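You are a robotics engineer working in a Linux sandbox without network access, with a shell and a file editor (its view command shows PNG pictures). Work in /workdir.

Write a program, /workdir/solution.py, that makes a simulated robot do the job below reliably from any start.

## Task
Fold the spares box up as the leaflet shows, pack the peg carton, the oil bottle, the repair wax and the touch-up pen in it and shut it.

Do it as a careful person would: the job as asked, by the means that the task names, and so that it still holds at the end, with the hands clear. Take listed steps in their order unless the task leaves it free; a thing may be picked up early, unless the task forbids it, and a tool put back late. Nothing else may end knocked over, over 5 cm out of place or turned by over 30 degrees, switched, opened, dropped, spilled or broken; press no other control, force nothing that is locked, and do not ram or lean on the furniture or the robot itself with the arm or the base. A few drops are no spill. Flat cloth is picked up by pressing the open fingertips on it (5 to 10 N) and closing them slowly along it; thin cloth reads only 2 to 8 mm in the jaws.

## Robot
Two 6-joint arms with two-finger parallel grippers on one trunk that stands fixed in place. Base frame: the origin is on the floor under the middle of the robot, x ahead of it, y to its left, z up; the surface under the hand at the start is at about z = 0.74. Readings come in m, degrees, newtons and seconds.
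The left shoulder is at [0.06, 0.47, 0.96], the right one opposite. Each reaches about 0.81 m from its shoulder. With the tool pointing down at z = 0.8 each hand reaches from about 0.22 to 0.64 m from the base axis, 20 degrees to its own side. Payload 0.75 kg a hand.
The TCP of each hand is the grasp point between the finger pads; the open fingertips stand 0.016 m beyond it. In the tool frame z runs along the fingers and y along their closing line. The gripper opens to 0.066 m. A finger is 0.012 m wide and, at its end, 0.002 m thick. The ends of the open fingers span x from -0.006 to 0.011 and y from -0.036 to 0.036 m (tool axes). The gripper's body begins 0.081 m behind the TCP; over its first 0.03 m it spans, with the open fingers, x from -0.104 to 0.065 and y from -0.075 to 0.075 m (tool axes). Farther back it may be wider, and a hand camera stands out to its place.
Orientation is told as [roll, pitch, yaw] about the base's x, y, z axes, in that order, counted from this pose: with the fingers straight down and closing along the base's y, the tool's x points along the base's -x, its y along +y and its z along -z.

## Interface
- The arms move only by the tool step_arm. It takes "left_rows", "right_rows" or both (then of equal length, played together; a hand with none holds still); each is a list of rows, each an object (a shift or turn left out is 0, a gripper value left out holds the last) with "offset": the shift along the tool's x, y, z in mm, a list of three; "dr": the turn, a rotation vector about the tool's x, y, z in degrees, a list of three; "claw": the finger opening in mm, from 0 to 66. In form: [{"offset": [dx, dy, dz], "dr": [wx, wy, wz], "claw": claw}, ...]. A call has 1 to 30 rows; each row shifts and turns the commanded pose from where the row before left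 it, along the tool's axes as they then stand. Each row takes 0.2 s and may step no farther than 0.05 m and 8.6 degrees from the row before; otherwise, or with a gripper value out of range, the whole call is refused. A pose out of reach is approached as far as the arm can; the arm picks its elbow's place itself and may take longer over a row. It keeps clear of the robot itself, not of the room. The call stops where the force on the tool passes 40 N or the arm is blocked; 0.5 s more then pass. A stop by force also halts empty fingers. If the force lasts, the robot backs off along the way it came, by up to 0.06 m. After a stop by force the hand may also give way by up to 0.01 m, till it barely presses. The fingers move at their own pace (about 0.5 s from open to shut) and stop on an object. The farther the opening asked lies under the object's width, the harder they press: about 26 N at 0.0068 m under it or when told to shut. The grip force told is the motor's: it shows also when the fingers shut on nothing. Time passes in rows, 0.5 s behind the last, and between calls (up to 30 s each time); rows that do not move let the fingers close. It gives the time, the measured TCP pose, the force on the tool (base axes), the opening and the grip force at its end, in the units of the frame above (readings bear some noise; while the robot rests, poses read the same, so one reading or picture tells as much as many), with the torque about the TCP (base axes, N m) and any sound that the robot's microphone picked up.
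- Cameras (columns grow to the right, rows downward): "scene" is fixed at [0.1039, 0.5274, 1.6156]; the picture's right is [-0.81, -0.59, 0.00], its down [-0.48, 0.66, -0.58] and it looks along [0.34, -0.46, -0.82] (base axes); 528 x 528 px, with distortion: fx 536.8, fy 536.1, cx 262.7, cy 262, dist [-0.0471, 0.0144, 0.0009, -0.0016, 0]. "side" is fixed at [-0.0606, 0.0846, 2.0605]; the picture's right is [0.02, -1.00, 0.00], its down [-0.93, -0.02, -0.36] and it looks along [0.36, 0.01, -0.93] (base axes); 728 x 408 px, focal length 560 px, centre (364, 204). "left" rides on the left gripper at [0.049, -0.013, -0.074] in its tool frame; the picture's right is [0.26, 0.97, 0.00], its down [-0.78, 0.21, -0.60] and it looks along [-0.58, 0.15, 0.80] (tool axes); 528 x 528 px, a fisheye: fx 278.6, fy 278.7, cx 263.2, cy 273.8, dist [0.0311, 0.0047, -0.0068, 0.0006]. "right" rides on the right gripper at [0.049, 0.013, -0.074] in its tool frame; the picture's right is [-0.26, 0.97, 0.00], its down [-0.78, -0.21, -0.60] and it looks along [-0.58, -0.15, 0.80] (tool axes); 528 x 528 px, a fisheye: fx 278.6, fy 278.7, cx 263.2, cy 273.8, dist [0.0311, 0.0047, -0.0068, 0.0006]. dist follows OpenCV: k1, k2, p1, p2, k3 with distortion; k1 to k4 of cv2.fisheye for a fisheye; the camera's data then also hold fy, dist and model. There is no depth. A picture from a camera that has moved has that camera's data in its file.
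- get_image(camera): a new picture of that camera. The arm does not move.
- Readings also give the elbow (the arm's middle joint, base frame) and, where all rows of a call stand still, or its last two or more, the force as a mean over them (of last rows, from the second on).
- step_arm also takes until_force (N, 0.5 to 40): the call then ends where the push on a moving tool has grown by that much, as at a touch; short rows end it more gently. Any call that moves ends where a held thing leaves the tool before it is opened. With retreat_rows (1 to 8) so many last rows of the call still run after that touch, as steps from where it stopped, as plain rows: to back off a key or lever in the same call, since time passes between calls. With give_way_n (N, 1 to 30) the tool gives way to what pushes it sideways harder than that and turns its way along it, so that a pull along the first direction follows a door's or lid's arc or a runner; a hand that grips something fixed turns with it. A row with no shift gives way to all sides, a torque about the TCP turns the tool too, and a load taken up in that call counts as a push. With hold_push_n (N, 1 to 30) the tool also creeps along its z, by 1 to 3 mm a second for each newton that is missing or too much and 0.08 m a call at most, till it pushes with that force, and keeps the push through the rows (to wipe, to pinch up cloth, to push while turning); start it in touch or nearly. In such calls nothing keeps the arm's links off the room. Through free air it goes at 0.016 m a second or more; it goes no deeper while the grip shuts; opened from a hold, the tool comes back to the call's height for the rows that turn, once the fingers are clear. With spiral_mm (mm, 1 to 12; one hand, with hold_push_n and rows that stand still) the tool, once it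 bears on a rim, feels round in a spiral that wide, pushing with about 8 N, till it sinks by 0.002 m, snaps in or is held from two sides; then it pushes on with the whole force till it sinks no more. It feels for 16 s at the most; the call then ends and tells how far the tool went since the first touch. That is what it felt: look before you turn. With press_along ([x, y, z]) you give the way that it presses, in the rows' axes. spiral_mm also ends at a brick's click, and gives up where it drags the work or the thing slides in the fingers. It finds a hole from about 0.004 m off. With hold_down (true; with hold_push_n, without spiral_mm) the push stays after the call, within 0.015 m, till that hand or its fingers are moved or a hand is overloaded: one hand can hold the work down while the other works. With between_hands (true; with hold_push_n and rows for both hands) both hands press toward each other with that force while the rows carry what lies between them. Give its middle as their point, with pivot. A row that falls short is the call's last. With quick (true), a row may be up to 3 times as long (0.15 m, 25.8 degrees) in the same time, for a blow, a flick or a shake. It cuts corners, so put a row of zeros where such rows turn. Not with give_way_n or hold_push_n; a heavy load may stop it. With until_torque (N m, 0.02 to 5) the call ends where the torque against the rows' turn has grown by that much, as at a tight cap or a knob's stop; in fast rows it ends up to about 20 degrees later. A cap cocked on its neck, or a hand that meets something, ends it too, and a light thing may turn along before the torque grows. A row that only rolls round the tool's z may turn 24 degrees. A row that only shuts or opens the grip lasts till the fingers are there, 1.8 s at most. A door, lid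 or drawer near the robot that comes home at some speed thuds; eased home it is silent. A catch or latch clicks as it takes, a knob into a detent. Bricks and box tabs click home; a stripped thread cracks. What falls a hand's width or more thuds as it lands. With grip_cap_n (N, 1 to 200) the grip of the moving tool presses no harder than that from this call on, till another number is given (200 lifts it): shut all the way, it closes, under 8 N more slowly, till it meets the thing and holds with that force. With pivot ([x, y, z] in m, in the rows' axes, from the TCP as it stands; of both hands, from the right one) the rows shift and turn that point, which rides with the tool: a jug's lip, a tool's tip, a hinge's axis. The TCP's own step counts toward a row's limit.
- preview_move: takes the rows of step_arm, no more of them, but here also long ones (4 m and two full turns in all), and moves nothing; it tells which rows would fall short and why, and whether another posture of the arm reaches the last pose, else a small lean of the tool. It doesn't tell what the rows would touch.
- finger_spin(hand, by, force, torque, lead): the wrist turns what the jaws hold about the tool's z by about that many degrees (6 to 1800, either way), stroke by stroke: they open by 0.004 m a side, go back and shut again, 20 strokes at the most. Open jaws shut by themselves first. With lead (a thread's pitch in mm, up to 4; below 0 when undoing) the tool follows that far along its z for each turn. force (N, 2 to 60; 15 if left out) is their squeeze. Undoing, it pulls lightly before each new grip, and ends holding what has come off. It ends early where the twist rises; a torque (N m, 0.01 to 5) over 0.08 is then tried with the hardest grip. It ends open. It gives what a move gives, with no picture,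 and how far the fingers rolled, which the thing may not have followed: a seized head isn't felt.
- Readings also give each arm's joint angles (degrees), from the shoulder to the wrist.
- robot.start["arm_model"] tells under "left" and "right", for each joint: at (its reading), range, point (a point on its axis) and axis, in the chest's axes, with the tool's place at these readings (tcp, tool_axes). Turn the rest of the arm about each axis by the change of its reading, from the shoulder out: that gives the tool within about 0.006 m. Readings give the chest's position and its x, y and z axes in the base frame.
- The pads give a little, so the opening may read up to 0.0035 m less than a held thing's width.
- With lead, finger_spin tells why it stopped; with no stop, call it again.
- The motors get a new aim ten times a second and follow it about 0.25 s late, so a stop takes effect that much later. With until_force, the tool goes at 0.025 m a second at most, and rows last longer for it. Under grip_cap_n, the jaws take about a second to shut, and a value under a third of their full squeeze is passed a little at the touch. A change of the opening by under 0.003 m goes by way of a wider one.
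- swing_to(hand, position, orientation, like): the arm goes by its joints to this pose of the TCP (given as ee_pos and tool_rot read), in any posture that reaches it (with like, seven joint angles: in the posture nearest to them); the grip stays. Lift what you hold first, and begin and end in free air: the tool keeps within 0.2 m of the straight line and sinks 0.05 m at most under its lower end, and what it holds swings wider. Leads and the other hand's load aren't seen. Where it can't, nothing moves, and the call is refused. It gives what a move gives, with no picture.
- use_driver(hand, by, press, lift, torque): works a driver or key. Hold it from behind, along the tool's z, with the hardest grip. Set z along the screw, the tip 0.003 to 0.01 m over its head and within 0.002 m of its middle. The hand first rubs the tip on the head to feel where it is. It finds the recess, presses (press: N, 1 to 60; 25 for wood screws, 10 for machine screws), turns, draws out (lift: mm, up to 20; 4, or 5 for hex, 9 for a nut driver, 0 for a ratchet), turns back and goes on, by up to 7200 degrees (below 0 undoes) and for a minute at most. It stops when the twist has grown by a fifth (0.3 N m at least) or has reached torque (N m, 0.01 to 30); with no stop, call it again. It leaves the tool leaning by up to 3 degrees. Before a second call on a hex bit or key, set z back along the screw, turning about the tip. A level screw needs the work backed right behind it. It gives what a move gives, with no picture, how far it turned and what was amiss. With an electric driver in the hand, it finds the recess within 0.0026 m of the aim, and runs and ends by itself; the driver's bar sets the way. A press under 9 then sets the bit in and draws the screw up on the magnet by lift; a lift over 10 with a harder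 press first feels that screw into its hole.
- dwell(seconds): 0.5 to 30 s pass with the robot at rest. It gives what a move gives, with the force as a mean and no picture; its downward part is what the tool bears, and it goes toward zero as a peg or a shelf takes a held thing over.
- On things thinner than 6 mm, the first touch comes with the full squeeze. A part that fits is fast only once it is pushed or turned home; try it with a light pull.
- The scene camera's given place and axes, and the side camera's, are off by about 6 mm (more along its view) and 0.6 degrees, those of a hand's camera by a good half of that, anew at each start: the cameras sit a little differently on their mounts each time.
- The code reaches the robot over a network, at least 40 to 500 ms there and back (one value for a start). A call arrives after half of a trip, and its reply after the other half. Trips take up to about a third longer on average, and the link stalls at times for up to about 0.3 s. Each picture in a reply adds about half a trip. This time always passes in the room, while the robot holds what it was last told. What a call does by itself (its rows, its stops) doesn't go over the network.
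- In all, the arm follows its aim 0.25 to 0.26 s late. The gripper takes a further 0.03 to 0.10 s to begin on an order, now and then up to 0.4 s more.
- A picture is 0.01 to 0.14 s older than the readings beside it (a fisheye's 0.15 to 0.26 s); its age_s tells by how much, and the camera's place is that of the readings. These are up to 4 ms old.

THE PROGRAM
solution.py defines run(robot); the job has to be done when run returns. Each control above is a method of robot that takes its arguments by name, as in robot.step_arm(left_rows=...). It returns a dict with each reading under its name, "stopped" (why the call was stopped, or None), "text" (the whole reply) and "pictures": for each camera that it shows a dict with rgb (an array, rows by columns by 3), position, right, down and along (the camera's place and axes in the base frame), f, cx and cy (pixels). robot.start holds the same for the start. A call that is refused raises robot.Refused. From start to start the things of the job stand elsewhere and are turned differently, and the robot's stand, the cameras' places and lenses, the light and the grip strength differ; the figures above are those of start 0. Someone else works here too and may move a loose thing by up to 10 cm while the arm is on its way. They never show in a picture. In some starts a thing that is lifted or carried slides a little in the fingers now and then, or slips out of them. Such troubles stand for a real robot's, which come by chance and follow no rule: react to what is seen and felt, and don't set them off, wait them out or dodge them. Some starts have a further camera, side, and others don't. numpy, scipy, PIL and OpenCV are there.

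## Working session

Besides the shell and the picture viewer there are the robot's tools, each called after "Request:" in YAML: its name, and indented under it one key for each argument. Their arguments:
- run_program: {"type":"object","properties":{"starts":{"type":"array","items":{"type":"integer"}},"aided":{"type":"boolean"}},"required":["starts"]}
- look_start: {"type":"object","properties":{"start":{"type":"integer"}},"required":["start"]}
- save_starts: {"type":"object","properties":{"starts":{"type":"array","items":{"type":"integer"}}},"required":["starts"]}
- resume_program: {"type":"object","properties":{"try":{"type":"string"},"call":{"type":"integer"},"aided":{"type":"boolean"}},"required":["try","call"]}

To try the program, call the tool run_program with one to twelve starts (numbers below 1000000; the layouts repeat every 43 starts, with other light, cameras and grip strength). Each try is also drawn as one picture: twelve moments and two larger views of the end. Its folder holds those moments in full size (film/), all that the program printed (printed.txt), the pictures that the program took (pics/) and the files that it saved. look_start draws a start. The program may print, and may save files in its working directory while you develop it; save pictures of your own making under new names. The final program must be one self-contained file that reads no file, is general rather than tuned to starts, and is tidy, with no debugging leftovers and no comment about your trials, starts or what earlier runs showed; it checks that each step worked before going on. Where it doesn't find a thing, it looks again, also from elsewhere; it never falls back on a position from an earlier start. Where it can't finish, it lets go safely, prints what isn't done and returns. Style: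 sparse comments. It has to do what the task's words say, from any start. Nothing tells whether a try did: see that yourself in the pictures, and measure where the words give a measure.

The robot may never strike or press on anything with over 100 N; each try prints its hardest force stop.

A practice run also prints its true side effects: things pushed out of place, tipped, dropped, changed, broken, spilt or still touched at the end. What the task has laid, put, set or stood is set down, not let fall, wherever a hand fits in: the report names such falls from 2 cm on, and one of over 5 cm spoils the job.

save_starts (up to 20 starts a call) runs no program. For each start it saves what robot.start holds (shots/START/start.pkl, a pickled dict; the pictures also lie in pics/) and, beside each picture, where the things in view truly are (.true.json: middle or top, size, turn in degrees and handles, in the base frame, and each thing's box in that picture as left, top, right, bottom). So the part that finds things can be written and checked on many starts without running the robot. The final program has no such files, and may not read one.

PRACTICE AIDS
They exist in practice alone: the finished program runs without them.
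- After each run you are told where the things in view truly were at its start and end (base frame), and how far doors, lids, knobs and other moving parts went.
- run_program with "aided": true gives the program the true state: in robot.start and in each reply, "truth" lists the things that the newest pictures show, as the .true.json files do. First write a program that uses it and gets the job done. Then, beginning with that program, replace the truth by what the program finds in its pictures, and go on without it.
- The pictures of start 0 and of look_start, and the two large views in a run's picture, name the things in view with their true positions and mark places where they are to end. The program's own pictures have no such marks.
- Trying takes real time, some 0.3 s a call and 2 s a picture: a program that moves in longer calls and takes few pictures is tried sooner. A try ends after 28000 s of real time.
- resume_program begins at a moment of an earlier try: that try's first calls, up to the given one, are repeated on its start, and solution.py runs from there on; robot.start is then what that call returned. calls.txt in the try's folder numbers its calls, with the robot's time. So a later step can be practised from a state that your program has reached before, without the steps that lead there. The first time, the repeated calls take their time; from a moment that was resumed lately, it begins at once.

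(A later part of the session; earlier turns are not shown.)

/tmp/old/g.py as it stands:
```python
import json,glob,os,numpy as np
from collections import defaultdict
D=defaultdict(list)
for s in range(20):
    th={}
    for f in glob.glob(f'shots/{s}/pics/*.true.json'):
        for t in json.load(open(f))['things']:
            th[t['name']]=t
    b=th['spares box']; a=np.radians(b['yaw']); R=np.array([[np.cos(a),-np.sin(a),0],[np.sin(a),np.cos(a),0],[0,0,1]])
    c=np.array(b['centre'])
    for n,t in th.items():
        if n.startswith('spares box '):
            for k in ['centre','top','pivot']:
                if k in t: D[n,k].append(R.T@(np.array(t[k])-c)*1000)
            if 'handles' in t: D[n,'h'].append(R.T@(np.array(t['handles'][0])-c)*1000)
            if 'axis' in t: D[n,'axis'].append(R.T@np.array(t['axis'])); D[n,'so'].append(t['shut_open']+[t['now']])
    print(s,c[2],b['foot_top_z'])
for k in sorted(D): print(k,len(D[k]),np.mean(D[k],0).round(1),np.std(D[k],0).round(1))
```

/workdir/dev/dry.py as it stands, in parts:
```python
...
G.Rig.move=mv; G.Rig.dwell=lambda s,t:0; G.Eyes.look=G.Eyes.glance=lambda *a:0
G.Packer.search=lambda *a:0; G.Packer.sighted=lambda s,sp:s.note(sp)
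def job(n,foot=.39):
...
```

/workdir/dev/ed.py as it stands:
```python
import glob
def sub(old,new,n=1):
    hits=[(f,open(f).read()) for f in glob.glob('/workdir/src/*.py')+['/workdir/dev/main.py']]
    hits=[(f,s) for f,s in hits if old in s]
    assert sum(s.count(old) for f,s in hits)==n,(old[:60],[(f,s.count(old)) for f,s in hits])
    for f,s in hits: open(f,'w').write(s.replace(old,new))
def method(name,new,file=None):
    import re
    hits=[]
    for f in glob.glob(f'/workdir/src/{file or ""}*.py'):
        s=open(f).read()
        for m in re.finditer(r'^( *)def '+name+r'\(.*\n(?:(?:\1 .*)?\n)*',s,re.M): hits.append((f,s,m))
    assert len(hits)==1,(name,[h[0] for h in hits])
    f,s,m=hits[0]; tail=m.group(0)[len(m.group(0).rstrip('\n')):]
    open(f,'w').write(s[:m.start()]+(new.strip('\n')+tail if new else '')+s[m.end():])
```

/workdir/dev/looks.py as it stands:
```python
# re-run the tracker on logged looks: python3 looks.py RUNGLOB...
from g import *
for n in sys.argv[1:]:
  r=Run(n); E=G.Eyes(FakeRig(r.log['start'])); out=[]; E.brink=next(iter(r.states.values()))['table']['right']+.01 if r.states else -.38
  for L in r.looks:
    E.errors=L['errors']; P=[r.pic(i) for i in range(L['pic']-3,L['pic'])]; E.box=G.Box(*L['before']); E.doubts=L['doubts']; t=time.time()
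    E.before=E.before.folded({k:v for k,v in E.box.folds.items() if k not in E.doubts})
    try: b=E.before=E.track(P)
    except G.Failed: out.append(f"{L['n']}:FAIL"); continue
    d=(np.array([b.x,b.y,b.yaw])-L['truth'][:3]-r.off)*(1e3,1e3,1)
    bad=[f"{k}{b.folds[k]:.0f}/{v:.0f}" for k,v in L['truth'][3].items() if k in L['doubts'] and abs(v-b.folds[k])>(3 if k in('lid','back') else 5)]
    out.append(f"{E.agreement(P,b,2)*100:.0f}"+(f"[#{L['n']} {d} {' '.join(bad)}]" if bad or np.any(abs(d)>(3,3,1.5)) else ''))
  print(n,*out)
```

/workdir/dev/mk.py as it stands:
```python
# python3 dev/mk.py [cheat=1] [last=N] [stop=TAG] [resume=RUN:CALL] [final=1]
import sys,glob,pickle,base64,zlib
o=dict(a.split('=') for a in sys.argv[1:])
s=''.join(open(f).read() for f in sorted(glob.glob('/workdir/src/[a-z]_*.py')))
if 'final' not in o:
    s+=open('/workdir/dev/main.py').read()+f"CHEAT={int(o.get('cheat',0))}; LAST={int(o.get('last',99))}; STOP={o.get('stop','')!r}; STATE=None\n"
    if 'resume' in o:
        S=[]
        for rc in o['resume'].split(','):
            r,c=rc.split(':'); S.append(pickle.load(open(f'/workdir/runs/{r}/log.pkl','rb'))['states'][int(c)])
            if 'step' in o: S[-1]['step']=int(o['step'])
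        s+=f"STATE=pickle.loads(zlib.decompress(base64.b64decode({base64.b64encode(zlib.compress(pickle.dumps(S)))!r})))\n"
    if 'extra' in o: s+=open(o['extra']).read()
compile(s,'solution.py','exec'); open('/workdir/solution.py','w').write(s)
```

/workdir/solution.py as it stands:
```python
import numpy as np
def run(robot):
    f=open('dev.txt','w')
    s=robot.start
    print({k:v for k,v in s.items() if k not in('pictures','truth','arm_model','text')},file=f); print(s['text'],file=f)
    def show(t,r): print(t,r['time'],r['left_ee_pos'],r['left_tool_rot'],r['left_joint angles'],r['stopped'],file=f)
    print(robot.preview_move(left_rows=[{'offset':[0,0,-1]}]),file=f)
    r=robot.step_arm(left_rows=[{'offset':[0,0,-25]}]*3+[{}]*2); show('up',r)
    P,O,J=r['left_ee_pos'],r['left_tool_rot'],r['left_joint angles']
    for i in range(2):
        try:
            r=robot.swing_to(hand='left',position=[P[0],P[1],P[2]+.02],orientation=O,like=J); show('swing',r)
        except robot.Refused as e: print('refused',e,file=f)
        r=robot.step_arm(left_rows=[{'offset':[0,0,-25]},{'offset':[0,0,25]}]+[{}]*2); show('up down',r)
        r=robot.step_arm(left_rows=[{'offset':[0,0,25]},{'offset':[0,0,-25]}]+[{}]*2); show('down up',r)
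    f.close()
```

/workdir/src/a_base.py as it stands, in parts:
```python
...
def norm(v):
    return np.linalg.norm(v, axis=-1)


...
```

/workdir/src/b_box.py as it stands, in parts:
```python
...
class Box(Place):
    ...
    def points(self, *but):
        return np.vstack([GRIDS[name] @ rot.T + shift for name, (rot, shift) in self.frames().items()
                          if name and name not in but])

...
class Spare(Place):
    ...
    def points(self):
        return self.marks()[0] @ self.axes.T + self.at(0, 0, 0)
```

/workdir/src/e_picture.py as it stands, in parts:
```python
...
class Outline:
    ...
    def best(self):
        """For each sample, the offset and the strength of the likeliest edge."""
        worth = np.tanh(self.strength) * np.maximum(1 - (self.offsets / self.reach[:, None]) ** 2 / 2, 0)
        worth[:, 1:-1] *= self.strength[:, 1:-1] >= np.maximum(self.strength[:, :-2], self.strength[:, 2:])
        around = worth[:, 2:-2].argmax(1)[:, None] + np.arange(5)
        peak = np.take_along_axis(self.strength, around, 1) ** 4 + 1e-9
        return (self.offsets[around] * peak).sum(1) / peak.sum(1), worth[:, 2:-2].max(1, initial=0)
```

View /workdir/v/a.png

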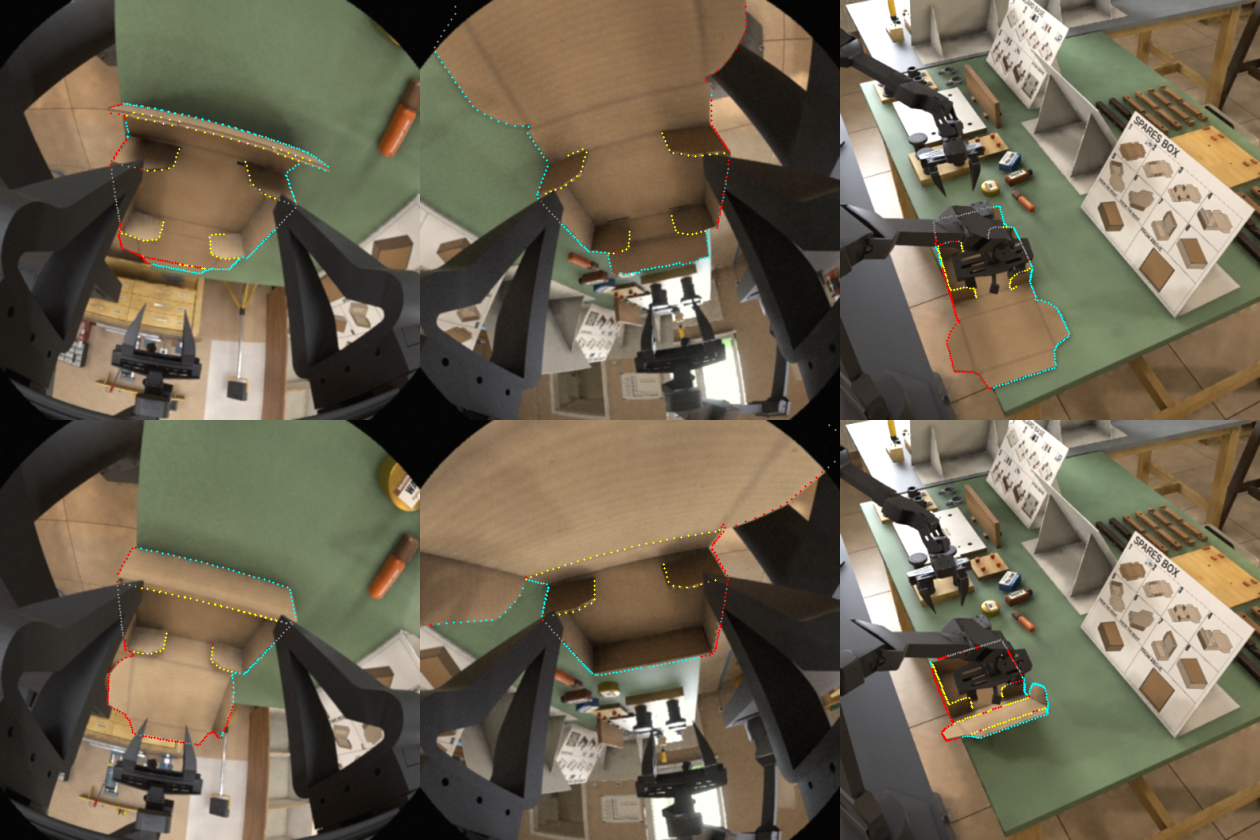

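```bash
cd /workdir/dev; export OMP_NUM_THREADS=1 OPENBLAS_NUM_THREADS=1
cat > /tmp/x.py <<'E'
from ed import sub, method
sub("self.steep, self.y = norm(onward[:, :2]) < 0.12, points[seen, 1] + onward[:, 1]","self.steep, self.backdrop = norm(onward[:, :2]) < 0.12, (points[seen] + onward)[:, :2]")
sub("""        worth = np.concatenate([edges.best()[1][edges.outer & edges.steep & ~edges.covered & (edges.y > self.brink)]
                                for edges in outlines])
""","""        worth = np.concatenate([e.best()[1][e.outer & e.steep & ~e.covered & np.all(e.backdrop > self.brink, 1)]
                                for e in outlines])
""")
sub("eyes.brink = self.table.right + 0.01","eyes.brink = self.table.near + 0.005, self.table.right + 0.01")
sub("self.eyes.brink=self.table.right+.01","self.eyes.brink=(self.table.near+.005,self.table.right+.01)")
E
python3 - < /tmp/x.py
sed -i "s/E.brink=next(iter(r.states.values()))\['table'\]\['right'\]+.01 if r.states else -.38/T=next(iter(r.states.values()))['table']; E.brink=(T['near']+.005,T['right']+.01)/" looks.py
sed -i "s/G.Packer.sighted=lambda s,sp:s.note(sp)/G.Packer.sighted=lambda s,sp,p=0:s.note(sp); G.Rig.bear_down=lambda *a:0/" dry.py
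timeout 560 python3 dry.py 0 2 4 6 8 10 12 & (timeout 200 python3 looks.py 055_start9 | cut -c1-130; timeout 400 python3 dry.py 1 3 5 9 11); wait
```

```text
055_start9 79 79 77 76 75 73 76 76 76 76 80 81 79 81 80 81 79 78 74 77 75 69 68 69 65 73 80 82 83 77 77 76 74[#668 [ 0.1  0.2 -0.4
0 e0.188 OK 1103 
1 e0.188 OK 1109 set_aside touch-up pen
2 e0.188 OK 1160 set_aside peg carton[8s]; raise_front!hands have no room; raise_front!hands have no room; raise_front!hands have no room
3 e0.188 OK 1084 
4 e0.236 OK 1110 set_aside repair wax
5 e0.188 OK 1106 
6 e0.236 OK 1105 
9 e0.288 OK 1105 fold_ear 1 1!hands have no room
8 e0.236 OK 1094 
11 e0.236 OK 1091 
10 e0.188 OK 1106 set_aside peg carton[12s]
12 e0.236 OK 1105 set_aside peg carton[11s]
```

```bash
cd /workdir; python3 dev/mk.py
```

```text
(no output)
```

Request:
run_program:
  starts: [11,13,14,15,16,17,18,19,43,47,51,53]
  aided: true

```text
start 11: the program ran to its end; ended at 1753 s after 783 calls; force stops 1, the hardest at 40 N; side effects: none; picture: runs/057_start11/film.png
truly, at the start (base frame, m): spares box middle [0.4, -0.062, 0.741], turned -161.0 degrees; peg carton middle [0.607, 0.251, 0.753], turned -112.0 degrees; spares box inside top [0.401, -0.063, 0.743], turned -161.0 degrees; oil bottle middle [0.509, 0.198, 0.753], turned -31.0 degrees; repair wax middle [0.386, 0.186, 0.751], turned -60.0 degrees; touch-up pen middle [0.589, 0.07, 0.748], turned 142.0 degrees; screw-in leg middle [0.4, 0.325, 0.789], turned -90.0 degrees; screw-in leg middle [0.31, 0.325, 0.789], turned -90.0 degrees; spares box right side middle [0.291, -0.099, 0.741], turned to 0.0 degrees (shut 90.0, open 0.0); spares box inner wall middle [0.349, 0.085, 0.741], turned to 0.0 degrees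 (shut 90.0, open 0.0); screw-in leg middle [0.4, 0.412, 0.789], turned -90.0 degrees; spares box right back ear middle [0.324, -0.194, 0.741], turned to 0.0 degrees (shut 90.0, open 0.0); spares box back wall middle [0.433, -0.157, 0.741], turned to -0.0 degrees (shut 90.0, open 0.0); spares box right front ear middle [0.257, -0.003, 0.741], turned to -0.0 degrees (shut 90.0, open 0.0); spares box front wall middle [0.367, 0.034, 0.741], turned to -0.0 degrees (shut 90.0, open 0.0); spares box left front ear middle [0.476, 0.073, 0.741], turned to -0.0 degrees (shut 90.0, open 0.0)
truly, at the end (base frame, m): spares box middle [0.405, -0.093, 0.741], turned -163.0 degrees; peg carton middle [0.41, -0.073, 0.756], turned -72.0 degrees; spares box inside top [0.405, -0.095, 0.743], turned -163.0 degrees; oil bottle middle [0.357, -0.107, 0.756], turned -68.0 degrees; repair wax middle [0.426, -0.138, 0.754], turned 91.0 degrees; touch-up pen middle [0.452, -0.069, 0.752], turned 102.0 degrees; spares box wall top middle [0.383, -0.023, 0.79], turned to 80.9 degrees (shut 90.0, open 0.0); spares box right back ear middle [0.365, -0.181, 0.765], turned to 92.2 degrees (shut 90.0, open 0.0); spares box back wall middle [0.428, -0.168, 0.766], turned to 87.6 degrees (shut 90.0, open 0.0); spares box front wall middle [0.382, -0.02, 0.766], turned to 89.5 degrees (shut 90.0, open 0.0); spares box lid flap middle [0.386, -0.031, 0.771], turned to 87.6 degrees (shut 90.0, open 0.0); spares box inner wall middle [0.385, -0.027, 0.767], turned to 98.1 degrees (shut 90.0, open 0.0); spares box lid middle [0.407, -0.1, 0.79], turned to 92.1 degrees (shut 90.0, open 0.0); spares box left back ear middle [0.488, -0.144, 0.766], turned to 91.5 degrees (shut 90.0, open 0.0); spares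 box right lid wing middle [0.324, -0.122, 0.772], turned to 93.4 degrees (shut 90.0, open 0.0); spares box right side middle [0.318, -0.12, 0.766], turned to 90.9 degrees (shut 90.0, open 0.0)
truly, parts that move: spares box right side turns from 90 (shut) to 0 (open) degrees: 0 at the start, 0 to 144.7 on the way, 90.9 at the end; spares box inner wall turns from 90 (shut) to 0 (open) degrees: 0 at the start, 0 to 109.5 on the way, 98.1 at the end; spares box right back ear turns from 90 (shut) to 0 (open) degrees: 0 at the start, -23.9 to 172 on the way, 92.2 at the end; spares box back wall turns from 90 (shut) to 0 (open) degrees: -0 at the start, -1.2 to 91.3 on the way, 87.6 at the end; spares box right front ear turns from 90 (shut) to 0 (open) degrees: -0 at the start, -24 to 154.2 on the way, 89.6 at the end; spares box front wall turns from 90 (shut) to 0 (open) degrees: -0 at the start, -0.1 to 90.5 on the way, 89.5 at the end; spares box left front ear turns from 90 (shut) to 0 (open) degrees: -0 at the start, -16.2 to 135.8 on the way, 90.2 at the end; spares box right lid wing turns from 90 (shut) to 0 (open) degrees: 0 at the start, 0 to 160.9 on the way, 93.4 at the end
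The box is folded, packed and shut.

start 13: the program ran to its end; ended at 1744 s after 743 calls; force stops 5, the hardest at 40 N; side effects: none; picture: runs/057_start13/film.png
truly, at the start (base frame, m): spares box middle [0.34, -0.113, 0.741], turned 158.0 degrees; peg carton middle [0.347, 0.167, 0.753], turned -97.0 degrees; spares box inside top [0.339, -0.115, 0.743], turned 158.0 degrees; oil bottle middle [0.408, 0.178, 0.753], turned 89.0 degrees; repair wax middle [0.271, 0.127, 0.751], turned -66.0 degrees; touch-up pen middle [0.531, 0.157, 0.748], turned -16.0 degrees; screw-in leg middle [0.35, 0.275, 0.789], turned -90.0 degrees; screw-in leg middle [0.26, 0.275, 0.789], turned -90.0 degrees; spares box right side middle [0.232, -0.071, 0.741], turned to 0.0 degrees (shut 90.0, open 0.0); spares box right back ear middle [0.195, -0.164, 0.741], turned to 0.0 degrees (shut 90.0, open 0.0); spares box back wall middle [0.302, -0.207, 0.741], turned to -0.0 degrees (shut 90.0, open 0.0); screw-in leg middle [0.35, 0.362, 0.789], turned -90.0 degrees; spares box right front ear middle [0.27, 0.024, 0.741], turned to -0.0 degrees (shut 90.0, open 0.0); screw-in leg middle [0.26, 0.362, 0.789], turned -90.0 degrees; spares box inner wall middle [0.397, 0.031, 0.741], turned to 0.0 degrees (shut 90.0, open 0.0); spares box front wall middle [0.377, -0.02, 0.741], turned to -0.0 degrees (shut 90.0, open 0.0)
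truly, at the end (base frame, m): spares box middle [0.393, -0.091, 0.741], turned -165.0 degrees; peg carton middle [0.394, -0.069, 0.756], turned 106.0 degrees; spares box inside top [0.394, -0.092, 0.743], turned -165.0 degrees; oil bottle middle [0.341, -0.095, 0.756], turned -73.0 degrees; repair wax middle [0.41, -0.133, 0.754], turned 20.0 degrees; touch-up pen middle [0.444, -0.079, 0.751], turned -75.0 degrees; spares box wall top middle [0.375, -0.02, 0.79], turned to 83.8 degrees (shut 90.0, open 0.0); spares box right back ear middle [0.349, -0.178, 0.766], turned to 90.6 degrees (shut 90.0, open 0.0); spares box front wall middle [0.374, -0.016, 0.766], turned to 89.4 degrees (shut 90.0, open 0.0); spares box back wall middle [0.413, -0.166, 0.766], turned to 87.6 degrees (shut 90.0, open 0.0); spares box inner wall middle [0.376, -0.023, 0.767], turned to 95.3 degrees (shut 90.0, open 0.0); spares box lid flap middle [0.377, -0.028, 0.764], turned to 84.9 degrees (shut 90.0, open 0.0); spares box lid middle [0.395, -0.098, 0.786], turned to 94.8 degrees (shut 90.0, open 0.0); spares box left back ear middle [0.474, -0.145, 0.766], turned to 90.3 degrees (shut 90.0, open 0.0); spares box right lid wing middle [0.311, -0.117, 0.768], turned to 92.6 degrees (shut 90.0, open 0.0); spares box right side middle [0.305, -0.114, 0.766], turned to 89.7 degrees (shut 90.0, open 0.0)
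truly, parts that move: spares box right side turns from 90 (shut) to 0 (open) degrees: 0 at the start, 0 to 142.2 on the way, 89.7 at the end; spares box right back ear turns from 90 (shut) to 0 (open) degrees: 0 at the start, -17.4 to 172 on the way, 90.6 at the end; spares box back wall turns from 90 (shut) to 0 (open) degrees: -0 at the start, -1.4 to 91.4 on the way, 87.6 at the end; spares box right front ear turns from 90 (shut) to 0 (open) degrees: -0 at the start, -17.4 to 152.2 on the way, 89.6 at the end; spares box inner wall turns from 90 (shut) to 0 (open) degrees: 0 at the start, 0 to 107.9 on the way, 95.3 at the end; spares box front wall turns from 90 (shut) to 0 (open) degrees: -0 at the start, -0.1 to 90.5 on the way, 89.4 at the end; spares box lid turns from 90 (shut) to 0 (open) degrees: -0 at the start, -4.5 to 95.1 on the way, 94.8 at the end; spares box left back ear turns from 90 (shut) to 0 (open) degrees: 0 at the start, -20.1 to 167.9 on the way, 90.3 at the end
bring: stopped in row 4 (right hand): the force on the tool passed its limit at 40 N (the readings are from after the stop); the commanded pose is now the measured one
bring: stopped in row 6 (right hand): the force on the tool passed its limit at 40 N (the readings are from after the stop); the commanded pose is now the measured one
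bring: stopped in row 4 (right hand): the force on the tool passed its limit at 40 N (the readings are from after the stop); the commanded pose is now the measured one
bring: stopped in row 4 (right hand): the force on the tool passed its limit at 40 N (the readings are from after the stop); the commanded pose is now the measured one
bring: stopped in row 5 (right hand): the force on the tool passed its limit at 40 N (the readings are from after the stop); the commanded pose is now the measured one
The box is folded, packed and shut.

start 14: the program ran to its end; ended at 1613 s after 671 calls; force stops 0; side effects: none; picture: runs/057_start14/film.png
truly, at the start (base frame, m): spares box middle [0.306, -0.128, 0.741], turned -174.0 degrees; peg carton middle [0.26, 0.096, 0.753], turned 6.0 degrees; spares box inside top [0.306, -0.129, 0.743], turned -174.0 degrees; oil bottle middle [0.363, 0.17, 0.753], turned -93.0 degrees; repair wax middle [0.27, 0.174, 0.751], turned -21.0 degrees; touch-up pen middle [0.48, 0.105, 0.748], turned 161.0 degrees; screw-in leg middle [0.35, 0.275, 0.789], turned -90.0 degrees; spares box back wall middle [0.317, -0.228, 0.741], turned to -0.0 degrees (shut 90.0, open 0.0); spares box left side middle [0.421, -0.115, 0.741], turned to 0.0 degrees (shut 90.0, open 0.0); screw-in leg middle [0.26, 0.275, 0.789], turned -90.0 degrees; spares box front wall middle [0.296, -0.027, 0.741], turned to -0.0 degrees (shut 90.0, open 0.0); spares box left back ear middle [0.432, -0.215, 0.741], turned to 0.0 degrees (shut 90.0, open 0.0); spares box right side middle [0.191, -0.14, 0.741], turned to 0.0 degrees (shut 90.0, open 0.0); spares box wall top middle [0.293, 0.0, 0.741], turned to -0.0 degrees (shut 90.0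, open 0.0); spares box left front ear middle [0.41, -0.013, 0.741], turned to -0.0 degrees (shut 90.0, open 0.0); spares box right back ear middle [0.202, -0.239, 0.741], turned to 0.0 degrees (shut 90.0, open 0.0)
truly, at the end (base frame, m): spares box middle [0.392, -0.058, 0.741], turned -165.0 degrees; peg carton middle [0.396, -0.042, 0.756], turned 105.0 degrees; spares box inside top [0.393, -0.06, 0.743], turned -165.0 degrees; oil bottle middle [0.345, -0.064, 0.756], turned 105.0 degrees; repair wax middle [0.407, -0.104, 0.754], turned 133.0 degrees; touch-up pen middle [0.442, -0.038, 0.751], turned 104.0 degrees; spares box wall top middle [0.374, 0.013, 0.79], turned to 84.0 degrees (shut 90.0, open 0.0); spares box right back ear middle [0.348, -0.144, 0.766], turned to 91.9 degrees (shut 90.0, open 0.0); spares box front wall middle [0.373, 0.016, 0.766], turned to 89.4 degrees (shut 90.0, open 0.0); spares box back wall middle [0.412, -0.133, 0.766], turned to 87.7 degrees (shut 90.0, open 0.0); spares box inner wall middle [0.375, 0.009, 0.767], turned to 95.1 degrees (shut 90.0, open 0.0); spares box lid flap middle [0.376, 0.005, 0.766], turned to 85.8 degrees (shut 90.0, open 0.0); spares box lid middle [0.394, -0.065, 0.787], turned to 94.0 degrees (shut 90.0, open 0.0); screw-in leg middle [0.26, 0.275, 0.789], turned -90.0 degrees; screw-in leg middle [0.35, 0.275, 0.789], turned -90.0 degrees; spares box left back ear middle [0.473, -0.112, 0.765], turned to 91.7 degrees (shut 90.0, open 0.0)
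truly, parts that move: spares box back wall turns from 90 (shut) to 0 (open) degrees: -0 at the start, -1.5 to 91.1 on the way, 87.7 at the end; spares box left side turns from 90 (shut) to 0 (open) degrees: 0 at the start, 0 to 142.2 on the way, 90.3 at the end; spares box front wall turns from 90 (shut) to 0 (open) degrees: -0 at the start, -0.1 to 90.5 on the way, 89.4 at the end; spares box left back ear turns from 90 (shut) to 0 (open) degrees: 0 at the start, -16.9 to 170.7 on the way, 91.7 at the end; spares box right side turns from 90 (shut) to 0 (open) degrees: 0 at the start, 0 to 142.7 on the way, 89.8 at the end; spares box wall top turns from 90 (shut) to 0 (open) degrees: -0 at the start, -0.2 to 97 on the way, 84 at the end; spares box left front ear turns from 90 (shut) to 0 (open) degrees: -0 at the start, -17 to 135.7 on the way, 89.6 at the end; spares box right back ear turns from 90 (shut) to 0 (open) degrees: 0 at the start, -18.6 to 172 on the way, 91.9 at the end
The box is folded, packed and shut.

start 15: the program ran to its end; ended at 1557 s after 716 calls; force stops 0; side effects: none; picture: runs/057_start15/film.png
truly, at the start (base frame, m): spares box middle [0.383, -0.146, 0.741], turned 170.0 degrees; peg carton middle [0.359, 0.125, 0.753], turned -16.0 degrees; spares box inside top [0.382, -0.147, 0.743], turned 170.0 degrees; oil bottle middle [0.475, 0.091, 0.753], turned 115.0 degrees; repair wax middle [0.268, 0.069, 0.751], turned -62.0 degrees; touch-up pen middle [0.508, 0.168, 0.748], turned 7.0 degrees; screw-in leg middle [0.35, 0.225, 0.789], turned -90.0 degrees; screw-in leg middle [0.26, 0.225, 0.789], turned -90.0 degrees; spares box front wall middle [0.4, -0.046, 0.741], turned to -0.0 degrees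 (shut 90.0, open 0.0); spares box right side middle [0.269, -0.126, 0.741], turned to 0.0 degrees (shut 90.0, open 0.0); spares box right front ear middle [0.286, -0.025, 0.741], turned to -0.0 degrees (shut 90.0, open 0.0); spares box wall top middle [0.404, -0.019, 0.741], turned to -0.0 degrees (shut 90.0, open 0.0); spares box inner wall middle [0.409, 0.007, 0.741], turned to 0.0 degrees (shut 90.0, open 0.0); screw-in leg middle [0.35, 0.312, 0.789], turned -90.0 degrees; screw-in leg middle [0.26, 0.312, 0.789], turned -90.0 degrees; spares box back wall middle [0.366, -0.245, 0.741], turned to -0.0 degrees (shut 90.0, open 0.0)
truly, at the end (base frame, m): spares box middle [0.391, -0.084, 0.741], turned -164.0 degrees; peg carton middle [0.392, -0.06, 0.756], turned 107.0 degrees; spares box inside top [0.391, -0.086, 0.743], turned -164.0 degrees; oil bottle middle [0.341, -0.093, 0.756], turned 110.0 degrees; repair wax middle [0.408, -0.126, 0.754], turned 52.0 degrees; touch-up pen middle [0.443, -0.066, 0.751], turned -73.0 degrees; spares box wall top middle [0.37, -0.013, 0.79], turned to 85.7 degrees (shut 90.0, open 0.0); spares box right back ear middle [0.35, -0.172, 0.766], turned to 90.2 degrees (shut 90.0, open 0.0); spares box front wall middle [0.369, -0.01, 0.766], turned to 89.4 degrees (shut 90.0, open 0.0); spares box inner wall middle [0.371, -0.017, 0.766], turned to 93.4 degrees (shut 90.0, open 0.0); spares box back wall middle [0.413, -0.158, 0.766], turned to 87.6 degrees (shut 90.0, open 0.0); spares box lid flap middle [0.372, -0.021, 0.763], turned to 84.7 degrees (shut 90.0, open 0.0); screw-in leg middle [0.26, 0.225, 0.789], turned -90.0 degrees; screw-in leg middle [0.35, 0.225, 0.789], turned -90.0 degrees; spares box lid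 middle [0.393, -0.091, 0.786], turned to 95.0 degrees (shut 90.0, open 0.0); spares box left back ear middle [0.473, -0.136, 0.765], turned to 90.5 degrees (shut 90.0, open 0.0)
truly, parts that move: spares box front wall turns from 90 (shut) to 0 (open) degrees: -0 at the start, -0.1 to 90.5 on the way, 89.4 at the end; spares box right side turns from 90 (shut) to 0 (open) degrees: 0 at the start, 0 to 143.3 on the way, 89.7 at the end; spares box right front ear turns from 90 (shut) to 0 (open) degrees: -0 at the start, -20.2 to 154.1 on the way, 89.6 at the end; spares box wall top turns from 90 (shut) to 0 (open) degrees: -0 at the start, -0.1 to 96.8 on the way, 85.7 at the end; spares box inner wall turns from 90 (shut) to 0 (open) degrees: 0 at the start, 0 to 104.5 on the way, 93.4 at the end; spares box back wall turns from 90 (shut) to 0 (open) degrees: -0 at the start, -1.3 to 90.8 on the way, 87.6 at the end; spares box right back ear turns from 90 (shut) to 0 (open) degrees: 0 at the start, -20.2 to 172 on the way, 90.2 at the end; spares box lid turns from 90 (shut) to 0 (open) degrees: 0 at the start, -3.8 to 95 on the way, 95 at the end
fold_ear: the hands have no room side by side
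raise_front: the hands have no room side by side
crease_rim: the hands have no room side by side
The box is folded, packed and shut.

start 16: the program ran to its end; ended at 1807 s after 761 calls; force stops 1, the hardest at 40 N; side effects: none; picture: runs/057_start16/film.png
truly, at the start (base frame, m): spares box middle [0.39, -0.015, 0.741], turned 166.0 degrees; peg carton middle [0.272, 0.236, 0.753], turned 25.0 degrees; spares box inside top [0.39, -0.017, 0.743], turned 166.0 degrees; oil bottle middle [0.418, 0.223, 0.753], turned -143.0 degrees; repair wax middle [0.542, 0.26, 0.751], turned 44.0 degrees; touch-up pen middle [0.552, 0.176, 0.748], turned 179.0 degrees; screw-in leg middle [0.35, 0.325, 0.789], turned -90.0 degrees; screw-in leg middle [0.35, 0.412, 0.789], turned -90.0 degrees; screw-in leg middle [0.26, 0.325, 0.789], turned -90.0 degrees; screw-in leg middle [0.26, 0.412, 0.789], turned -90.0 degrees; orange locking pin middle [0.44, 0.365, 0.759], turned -90.0 degrees; orange locking pin middle [0.44, 0.415, 0.759], turned -90.0 degrees; orange locking pin middle [0.49, 0.365, 0.759], turned -90.0 degrees; orange locking pin middle [0.49, 0.415, 0.759], turned -90.0 degrees; spares box right back ear middle [0.254, -0.084, 0.741], turned to 0.0 degrees (shut 90.0, open 0.0); spares box right side middle [0.278, 0.013, 0.741], turned to 0.0 degrees (shut 90.0, open 0.0)
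truly, at the end (base frame, m): spares box middle [0.396, -0.087, 0.741], turned -162.0 degrees; peg carton middle [0.393, -0.061, 0.756], turned 108.0 degrees; spares box inside top [0.396, -0.089, 0.743], turned -162.0 degrees; oil bottle middle [0.348, -0.1, 0.756], turned -68.0 degrees; repair wax middle [0.417, -0.126, 0.754], turned 8.0 degrees; touch-up pen middle [0.445, -0.063, 0.751], turned 104.0 degrees; spares box wall top middle [0.373, -0.017, 0.79], turned to 82.2 degrees (shut 90.0, open 0.0); spares box right back ear middle [0.357, -0.177, 0.766], turned to 90.5 degrees (shut 90.0, open 0.0); spares box back wall middle [0.42, -0.161, 0.766], turned to 87.5 degrees (shut 90.0, open 0.0); spares box front wall middle [0.372, -0.014, 0.766], turned to 89.5 degrees (shut 90.0, open 0.0); spares box inner wall middle [0.374, -0.021, 0.767], turned to 96.8 degrees (shut 90.0, open 0.0); spares box lid middle [0.398, -0.094, 0.788], turned to 93.8 degrees (shut 90.0, open 0.0); spares box left back ear middle [0.48, -0.137, 0.766], turned to 89.5 degrees (shut 90.0, open 0.0); spares box right lid wing middle [0.316, -0.118, 0.769], turned to 94.3 degrees (shut 90.0, open 0.0); spares box right side middle [0.308, -0.116, 0.766], turned to 89.6 degrees (shut 90.0, open 0.0); spares box left lid wing middle [0.478, -0.065, 0.769], turned to 95.4 degrees (shut 90.0, open 0.0)
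truly, parts that move: spares box right back ear turns from 90 (shut) to 0 (open) degrees: 0 at the start, -26.6 to 172 on the way, 90.5 at the end; spares box right side turns from 90 (shut) to 0 (open) degrees: 0 at the start, 0 to 145.7 on the way, 89.6 at the end; spares box lid turns from 90 (shut) to 0 (open) degrees: 0 at the start, -3.2 to 93.8 on the way, 93.8 at the end; spares box lid flap turns from 90 (shut) to 0 (open) degrees: 0 at the start, -11.2 to 139.3 on the way, 85.9 at the end; spares box left lid wing turns from 90 (shut) to 0 (open) degrees: 0 at the start, 0 to 164.1 on the way, 95.4 at the end; spares box right lid wing turns from 90 (shut) to 0 (open) degrees: 0 at the start, 0 to 161.9 on the way, 94.3 at the end; spares box back wall turns from 90 (shut) to 0 (open) degrees: -0 at the start, -1.2 to 90.9 on the way, 87.5 at the end; spares box left side turns from 90 (shut) to 0 (open) degrees: 0 at the start, 0 to 142.8 on the way, 89.6 at the end
fold_ear: the hands have no room side by side
roll_front: stopped in row 2 (left hand): the force on the tool passed its limit at 40 N (the readings are from after the stop); the commanded pose is now the measured one
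pack: stopped in row 16 (left hand): the held thing left the tool; the commanded pose is now the measured one
pack: stopped in row 9 (left hand): the held thing left the tool; the commanded pose is now the measured one
The box is folded, packed and shut.

start 17: the program did not end by itself; ended at 72 s after 61 calls; force stops 0; side effects: none; picture: runs/057_start17/film.png
truly, at the start (base frame, m): spares box middle [0.345, -0.148, 0.741], turned -152.0 degrees; peg carton middle [0.355, 0.186, 0.753], turned -115.0 degrees; spares box inside top [0.346, -0.15, 0.743], turned -152.0 degrees; oil bottle middle [0.423, 0.188, 0.753], turned -88.0 degrees; repair wax middle [0.264, 0.122, 0.751], turned -57.0 degrees; touch-up pen middle [0.5, 0.097, 0.748], turned 123.0 degrees; spares box front wall middle [0.297, -0.06, 0.741], turned to -0.0 degrees (shut 90.0, open 0.0); spares box wall top middle [0.284, -0.036, 0.741], turned to 0.0 degrees (shut 90.0, open 0.0); spares box left side middle [0.447, -0.093, 0.741], turned to 0.0 degrees (shut 90.0, open 0.0); spares box inner wall middle [0.271, -0.012, 0.741], turned to 0.0 degrees (shut 90.0, open 0.0); spares box left front ear middle [0.398, -0.003, 0.741], turned to -0.0 degrees (shut 90.0, open 0.0); spares box right side middle [0.243, -0.203, 0.741], turned to 0.0 degrees (shut 90.0, open 0.0); spares box back wall middle [0.393, -0.237, 0.742], turned to 0.0 degrees (shut 90.0, open 0.0); spares box right front ear middle [0.195, -0.113, 0.742], turned to 0.0 degrees (shut 90.0, open 0.0); screw-in leg middle [0.35, 0.275, 0.789], turned -90.0 degrees; screw-in leg middle [0.26, 0.275, 0.789], turned -90.0 degrees
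truly, at the end (base frame, m): spares box middle [0.345, -0.148, 0.741], turned -152.0 degrees; peg carton middle [0.355, 0.186, 0.753], turned -115.0 degrees; spares box inside top [0.346, -0.15, 0.743], turned -152.0 degrees; oil bottle middle [0.423, 0.188, 0.753], turned -88.0 degrees; repair wax middle [0.264, 0.122, 0.751], turned -57.0 degrees; touch-up pen middle [0.5, 0.097, 0.748], turned 123.0 degrees; screw-in leg middle [0.35, 0.275, 0.789], turned -90.0 degrees; spares box right lid wing middle [0.347, -0.374, 0.741], turned to 0.0 degrees (shut 90.0, open 0.0); spares box right back ear middle [0.291, -0.291, 0.742], turned to 0.0 degrees (shut 90.0, open 0.0); screw-in leg middle [0.26, 0.275, 0.789], turned -90.0 degrees; spares box lid middle [0.438, -0.321, 0.741], turned to -0.0 degrees (shut 90.0, open 0.0); spares box back wall middle [0.393, -0.237, 0.742], turned to 0.0 degrees (shut 90.0, open 0.0); screw-in leg middle [0.35, 0.362, 0.789], turned -90.0 degrees; spares box right side middle [0.243, -0.203, 0.741], turned to 0.0 degrees (shut 90.0, open 0.0); spares box lid flap middle [0.482, -0.401, 0.741], turned to 0.0 degrees (shut 90.0, open 0.0); orange locking pin middle [0.44, 0.315, 0.759], turned -90.0 degrees
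truly, parts that move: spares box front wall turns from 90 (shut) to 0 (open) degrees: -0 at the start, -0 to -0 on the way, -0 at the end; spares box wall top turns from 90 (shut) to 0 (open) degrees: 0 at the start, 0 to 0 on the way, 0 at the end; spares box left side turns from 90 (shut) to 0 (open) degrees: 0 at the start, 0 to 0 on the way, 0 at the end; spares box inner wall turns from 90 (shut) to 0 (open) degrees: 0 at the start, 0 to 0 on the way, 0 at the end; spares box left front ear turns from 90 (shut) to 0 (open) degrees: -0 at the start, -0 to -0 on the way, -0 at the end; spares box right side turns from 90 (shut) to 0 (open) degrees: 0 at the start, 0 to 0 on the way, 0 at the end; spares box back wall turns from 90 (shut) to 0 (open) degrees: 0 at the start, 0 to 0 on the way, 0 at the end; spares box right front ear turns from 90 (shut) to 0 (open) degrees: 0 at the start, 0 to 0 on the way, 0 at the end

start 18: the program ran to its end; ended at 1722 s after 739 calls; force stops 1, the hardest at 40 N; side effects: none; picture: runs/057_start18/film.png
truly, at the start (base frame, m): spares box middle [0.313, -0.157, 0.741], turned 166.0 degrees; peg carton middle [0.36, 0.116, 0.753], turned -160.0 degrees; spares box inside top [0.312, -0.159, 0.743], turned 166.0 degrees; oil bottle middle [0.447, 0.19, 0.753], turned 175.0 degrees; repair wax middle [0.271, 0.135, 0.751], turned -76.0 degrees; touch-up pen middle [0.505, 0.08, 0.748], turned 84.0 degrees; screw-in leg middle [0.35, 0.225, 0.789], turned -90.0 degrees; screw-in leg middle [0.26, 0.225, 0.789], turned -90.0 degrees; screw-in leg middle [0.35, 0.312, 0.789], turned -90.0 degrees; orange locking pin middle [0.44, 0.265, 0.759], turned -90.0 degrees; screw-in leg middle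 [0.26, 0.312, 0.789], turned -90.0 degrees; orange locking pin middle [0.49, 0.265, 0.759], turned -90.0 degrees; orange locking pin middle [0.44, 0.315, 0.759], turned -90.0 degrees; orange locking pin middle [0.49, 0.315, 0.759], turned -90.0 degrees; spares box front wall middle [0.337, -0.059, 0.741], turned to -0.0 degrees (shut 90.0, open 0.0); spares box wall top middle [0.343, -0.032, 0.741], turned to -0.0 degrees (shut 90.0, open 0.0)
truly, at the end (base frame, m): spares box middle [0.389, -0.089, 0.741], turned -165.0 degrees; peg carton middle [0.394, -0.066, 0.756], turned -75.0 degrees; spares box inside top [0.39, -0.09, 0.743], turned -165.0 degrees; oil bottle middle [0.342, -0.097, 0.756], turned -72.0 degrees; repair wax middle [0.407, -0.133, 0.754], turned 83.0 degrees; touch-up pen middle [0.443, -0.074, 0.751], turned 106.0 degrees; spares box wall top middle [0.37, -0.018, 0.79], turned to 86.7 degrees (shut 90.0, open 0.0); spares box right back ear middle [0.347, -0.177, 0.766], turned to 89.5 degrees (shut 90.0, open 0.0); spares box front wall middle [0.369, -0.015, 0.766], turned to 89.4 degrees (shut 90.0, open 0.0); spares box back wall middle [0.41, -0.164, 0.766], turned to 87.6 degrees (shut 90.0, open 0.0); spares box inner wall middle [0.371, -0.022, 0.766], turned to 92.4 degrees (shut 90.0, open 0.0); spares box lid flap middle [0.372, -0.026, 0.764], turned to 84.7 degrees (shut 90.0, open 0.0); screw-in leg middle [0.26, 0.225, 0.789], turned -90.0 degrees; screw-in leg middle [0.35, 0.225, 0.789], turned -90.0 degrees; spares box lid middle [0.391, -0.095, 0.786], turned to 95.0 degrees (shut 90.0, open 0.0); spares box left back ear middle [0.471, -0.142, 0.766], turned to 89.5 degrees (shut 90.0, open 0.0)
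truly, parts that move: spares box front wall turns from 90 (shut) to 0 (open) degrees: -0 at the start, -0.1 to 90.5 on the way, 89.4 at the end; spares box wall top turns from 90 (shut) to 0 (open) degrees: -0 at the start, -0.1 to 96.9 on the way, 86.7 at the end; spares box back wall turns from 90 (shut) to 0 (open) degrees: -0 at the start, -1.3 to 90.8 on the way, 87.6 at the end; spares box left back ear turns from 90 (shut) to 0 (open) degrees: 0 at the start, -17.4 to 170.6 on the way, 89.5 at the end; spares box inner wall turns from 90 (shut) to 0 (open) degrees: -0 at the start, -0 to 108.1 on the way, 92.4 at the end; spares box left front ear turns from 90 (shut) to 0 (open) degrees: -0 at the start, -17.4 to 142.2 on the way, 90.2 at the end; spares box left side turns from 90 (shut) to 0 (open) degrees: 0 at the start, 0 to 142.4 on the way, 89.7 at the end; spares box left lid wing turns from 90 (shut) to 0 (open) degrees: 0 at the start, 0 to 159.5 on the way, 93 at the end
raise_front: the hands have no room side by side
raise_front: the left hand has no free way
wring: stopped in row 10 (left hand): the force on the tool passed its limit at 40 N (the readings are from after the stop); the commanded pose is now the measured one
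The box is folded, packed and shut.

start 19: the program ran to its end; ended at 1897 s after 806 calls; force stops 0; side effects: none; picture: runs/057_start19/film.png
truly, at the start (base frame, m): spares box middle [0.446, -0.139, 0.741], turned 179.0 degrees; peg carton middle [0.244, 0.018, 0.753], turned 65.0 degrees; spares box inside top [0.446, -0.141, 0.743], turned 179.0 degrees; oil bottle middle [0.371, 0.121, 0.753], turned -119.0 degrees; repair wax middle [0.522, 0.178, 0.751], turned 8.0 degrees; touch-up pen middle [0.519, 0.094, 0.748], turned -33.0 degrees; screw-in leg middle [0.35, 0.225, 0.789], turned -90.0 degrees; screw-in leg middle [0.26, 0.225, 0.789], turned -90.0 degrees; screw-in leg middle [0.35, 0.312, 0.789], turned -90.0 degrees; spares box back wall middle [0.444, -0.24, 0.741], turned to -0.0 degrees (shut 90.0, open 0.0); spares box right back ear middle [0.328, -0.237, 0.741], turned to 0.0 degrees (shut 90.0, open 0.0); orange locking pin middle [0.44, 0.265, 0.759], turned -90.0 degrees; spares box right side middle [0.33, -0.137, 0.741], turned to 0.0 degrees (shut 90.0, open 0.0); screw-in leg middle [0.26, 0.312, 0.789], turned -90.0 degrees; orange locking pin middle [0.49, 0.265, 0.759], turned -90.0 degrees; orange locking pin middle [0.44, 0.315, 0.759], turned -90.0 degrees
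truly, at the end (base frame, m): spares box middle [0.364, -0.035, 0.741], turned -162.0 degrees; peg carton middle [0.369, -0.018, 0.756], turned 107.0 degrees; spares box inside top [0.364, -0.037, 0.743], turned -162.0 degrees; oil bottle middle [0.318, -0.049, 0.756], turned -72.0 degrees; repair wax middle [0.385, -0.078, 0.754], turned 14.0 degrees; touch-up pen middle [0.416, -0.022, 0.751], turned -70.0 degrees; screw-in leg middle [0.26, 0.225, 0.789], turned -90.0 degrees; spares box wall top middle [0.341, 0.035, 0.79], turned to 84.8 degrees (shut 90.0, open 0.0); screw-in leg middle [0.35, 0.225, 0.789], turned -90.0 degrees; spares box right back ear middle [0.325, -0.124, 0.765], turned to 92.8 degrees (shut 90.0, open 0.0); spares box back wall middle [0.388, -0.109, 0.766], turned to 87.7 degrees (shut 90.0, open 0.0); spares box front wall middle [0.34, 0.038, 0.766], turned to 89.4 degrees (shut 90.0, open 0.0); spares box inner wall middle [0.342, 0.031, 0.767], turned to 94.3 degrees (shut 90.0, open 0.0); spares box lid flap middle [0.343, 0.027, 0.768], turned to 86.7 degrees (shut 90.0, open 0.0); spares box lid middle [0.366, -0.042, 0.789], turned to 93.0 degrees (shut 90.0, open 0.0); spares box left back ear middle [0.448, -0.084, 0.766], turned to 92.1 degrees (shut 90.0, open 0.0)
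truly, parts that move: spares box back wall turns from 90 (shut) to 0 (open) degrees: -0 at the start, -1.2 to 90.9 on the way, 87.7 at the end; spares box right back ear turns from 90 (shut) to 0 (open) degrees: 0 at the start, -23.7 to 172 on the way, 92.8 at the end; spares box right side turns from 90 (shut) to 0 (open) degrees: 0 at the start, 0 to 144.6 on the way, 90.8 at the end; spares box right lid wing turns from 90 (shut) to 0 (open) degrees: 0 at the start, 0 to 164 on the way, 95.5 at the end; spares box right front ear turns from 90 (shut) to 0 (open) degrees: -0 at the start, -23.8 to 155.6 on the way, 89.6 at the end; spares box front wall turns from 90 (shut) to 0 (open) degrees: -0 at the start, -0.1 to 90.5 on the way, 89.4 at the end; spares box wall top turns from 90 (shut) to 0 (open) degrees: -0 at the start, -0 to 97.5 on the way, 84.8 at the end; spares box inner wall turns from 90 (shut) to 0 (open) degrees: 0 at the start, 0 to 108.5 on the way, 94.3 at the end
raise_front: the hands have no room side by side
raise_front: the hands have no room side by side
wring: the right hand has no free way
wring: the right hand has no free way
wring: the right hand has no free way
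pack: the left hand has no way to carry the repair wax
The box is folded, packed and shut.

start 43: the simulator could not run this start; take another

start 47: the simulator could not run this start; take another

start 51: the simulator could not run this start; take another

start 53: the program did not end by itself; ended at 74 s after 61 calls; force stops 0; side effects: none; picture: runs/057_start53/film.png
truly, at the start (base frame, m): spares box middle [0.355, -0.189, 0.741], turned 160.0 degrees; peg carton middle [0.364, 0.092, 0.753], turned 90.0 degrees; spares box inside top [0.354, -0.19, 0.743], turned 160.0 degrees; oil bottle middle [0.531, 0.088, 0.753], turned 153.0 degrees; repair wax middle [0.234, 0.122, 0.751], turned 110.0 degrees; touch-up pen middle [0.442, 0.17, 0.748], turned -153.0 degrees; screw-in leg middle [0.35, 0.225, 0.789], turned -90.0 degrees; screw-in leg middle [0.26, 0.225, 0.789], turned -90.0 degrees; screw-in leg middle [0.35, 0.312, 0.789], turned -90.0 degrees; screw-in leg middle [0.26, 0.312, 0.789], turned -90.0 degrees; spares box front wall middle [0.39, -0.094, 0.741], turned to -0.0 degrees (shut 90.0, open 0.0); orange locking pin middle [0.44, 0.265, 0.759], turned -90.0 degrees; spares box wall top middle [0.399, -0.068, 0.741], turned to -0.0 degrees (shut 90.0, open 0.0); spares box right front ear middle [0.282, -0.052, 0.741], turned to -0.0 degrees (shut 90.0, open 0.0); spares box inner wall middle [0.408, -0.043, 0.741], turned to -0.0 degrees (shut 90.0, open 0.0); spares box right side middle [0.246, -0.149, 0.741], turned to 0.0 degrees (shut 90.0, open 0.0)
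truly, at the end (base frame, m): spares box middle [0.355, -0.189, 0.741], turned 160.0 degrees; peg carton middle [0.364, 0.092, 0.753], turned 90.0 degrees; spares box inside top [0.354, -0.19, 0.743], turned 160.0 degrees; oil bottle middle [0.531, 0.088, 0.753], turned 153.0 degrees; repair wax middle [0.234, 0.122, 0.751], turned 110.0 degrees; touch-up pen middle [0.442, 0.17, 0.748], turned -153.0 degrees; screw-in leg middle [0.35, 0.225, 0.789], turned -90.0 degrees; screw-in leg middle [0.26, 0.225, 0.789], turned -90.0 degrees; spares box back wall middle [0.32, -0.283, 0.741], turned to -0.0 degrees (shut 90.0, open 0.0); spares box lid middle [0.287, -0.373, 0.741], turned to -0.0 degrees (shut 90.0, open 0.0); screw-in leg middle [0.35, 0.312, 0.789], turned -90.0 degrees; spares box left back ear middle [0.428, -0.323, 0.741], turned to 0.0 degrees (shut 90.0, open 0.0); spares box left lid wing middle [0.385, -0.412, 0.741], turned to 0.0 degrees (shut 90.0, open 0.0); orange locking pin middle [0.44, 0.265, 0.759], turned -90.0 degrees; screw-in leg middle [0.26, 0.312, 0.789], turned -90.0 degrees; spares box left side middle [0.463, -0.229, 0.741], turned to 0.0 degrees (shut 90.0, open 0.0)
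truly, parts that move: spares box front wall turns from 90 (shut) to 0 (open) degrees: -0 at the start, -0 to -0 on the way, -0 at the end; spares box wall top turns from 90 (shut) to 0 (open) degrees: -0 at the start, -0 to -0 on the way, -0 at the end; spares box right front ear turns from 90 (shut) to 0 (open) degrees: -0 at the start, -0 to -0 on the way, -0 at the end; spares box inner wall turns from 90 (shut) to 0 (open) degrees: -0 at the start, -0 to -0 on the way, -0 at the end; spares box right side turns from 90 (shut) to 0 (open) degrees: 0 at the start, 0 to 0 on the way, 0 at the end; spares box back wall turns from 90 (shut) to 0 (open) degrees: -0 at the start, -0 to -0 on the way, -0 at the end; spares box left back ear turns from 90 (shut) to 0 (open) degrees: 0 at the start, 0 to 0 on the way, 0 at the end; spares box right back ear turns from 90 (shut) to 0 (open) degrees: 0 at the start, 0 to 0 on the way, 0 at the end
```

```bash
cd /workdir; free -m; cat /sys/fs/cgroup/memory.max /sys/fs/cgroup/memory.peak /sys/fs/cgroup/memory.events 2>/dev/null; ls runs | grep 057; for s in 17 53 43; do ls -la runs/057_start$s | head; tail -5 runs/057_start$s/printed.txt runs/057_start$s/dev.txt 2>/dev/null; cat runs/057_start$s/printed.txt; done; dmesg 2>/dev/null | tail -5
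```

```text
               total        used        free      shared  buff/cache   available
Mem:            3987         417        3580          13         226        3569
Swap:              0           0           0
057_start11
057_start13
057_start14
057_start15
057_start16
057_start17
057_start18
057_start19
057_start43
057_start47
057_start51
057_start53
total 1216
drwxr-xr-x  4 agent agent    4096 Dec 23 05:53 .
drwxr-xr-x 90 agent agent    4096 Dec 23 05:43 ..
-rw-r--r--  1 agent agent    1239 Jan  1  1970 calls.txt
-rw-r--r--  1 agent agent      15 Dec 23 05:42 dev.txt
drwxr-xr-x  2 agent agent    4096 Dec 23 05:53 film
-rw-r--r--  1 agent agent 1118391 Jan  1  1970 film.png
drwxr-xr-x  2 agent agent    4096 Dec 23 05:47 pics
-rw-r--r--  1 agent agent       0 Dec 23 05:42 printed.txt
-rw-r--r--  1 agent agent   96738 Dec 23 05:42 solution.py
total 1224
drwxr-xr-x  4 agent agent    4096 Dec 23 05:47 .
drwxr-xr-x 90 agent agent    4096 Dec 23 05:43 ..
-rw-r--r--  1 agent agent    1240 Jan  1  1970 calls.txt
-rw-r--r--  1 agent agent      15 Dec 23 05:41 dev.txt
drwxr-xr-x  2 agent agent    4096 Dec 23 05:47 film
-rw-r--r--  1 agent agent 1129228 Jan  1  1970 film.png
drwxr-xr-x  2 agent agent    4096 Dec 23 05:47 pics
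-rw-r--r--  1 agent agent       0 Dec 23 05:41 printed.txt
-rw-r--r--  1 agent agent   96738 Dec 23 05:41 solution.py
total 116
drwxr-xr-x  4 agent agent  4096 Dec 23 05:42 .
drwxr-xr-x 90 agent agent  4096 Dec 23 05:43 ..
drwxr-xr-x  2 agent agent  4096 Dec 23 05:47 .link
-rw-r--r--  1 agent agent    15 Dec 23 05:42 dev.txt
drwxr-xr-x  2 agent agent  4096 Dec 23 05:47 pics
-rw-r--r--  1 agent agent     0 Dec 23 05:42 printed.txt
-rw-r--r--  1 agent agent 96738 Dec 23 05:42 solution.py
```

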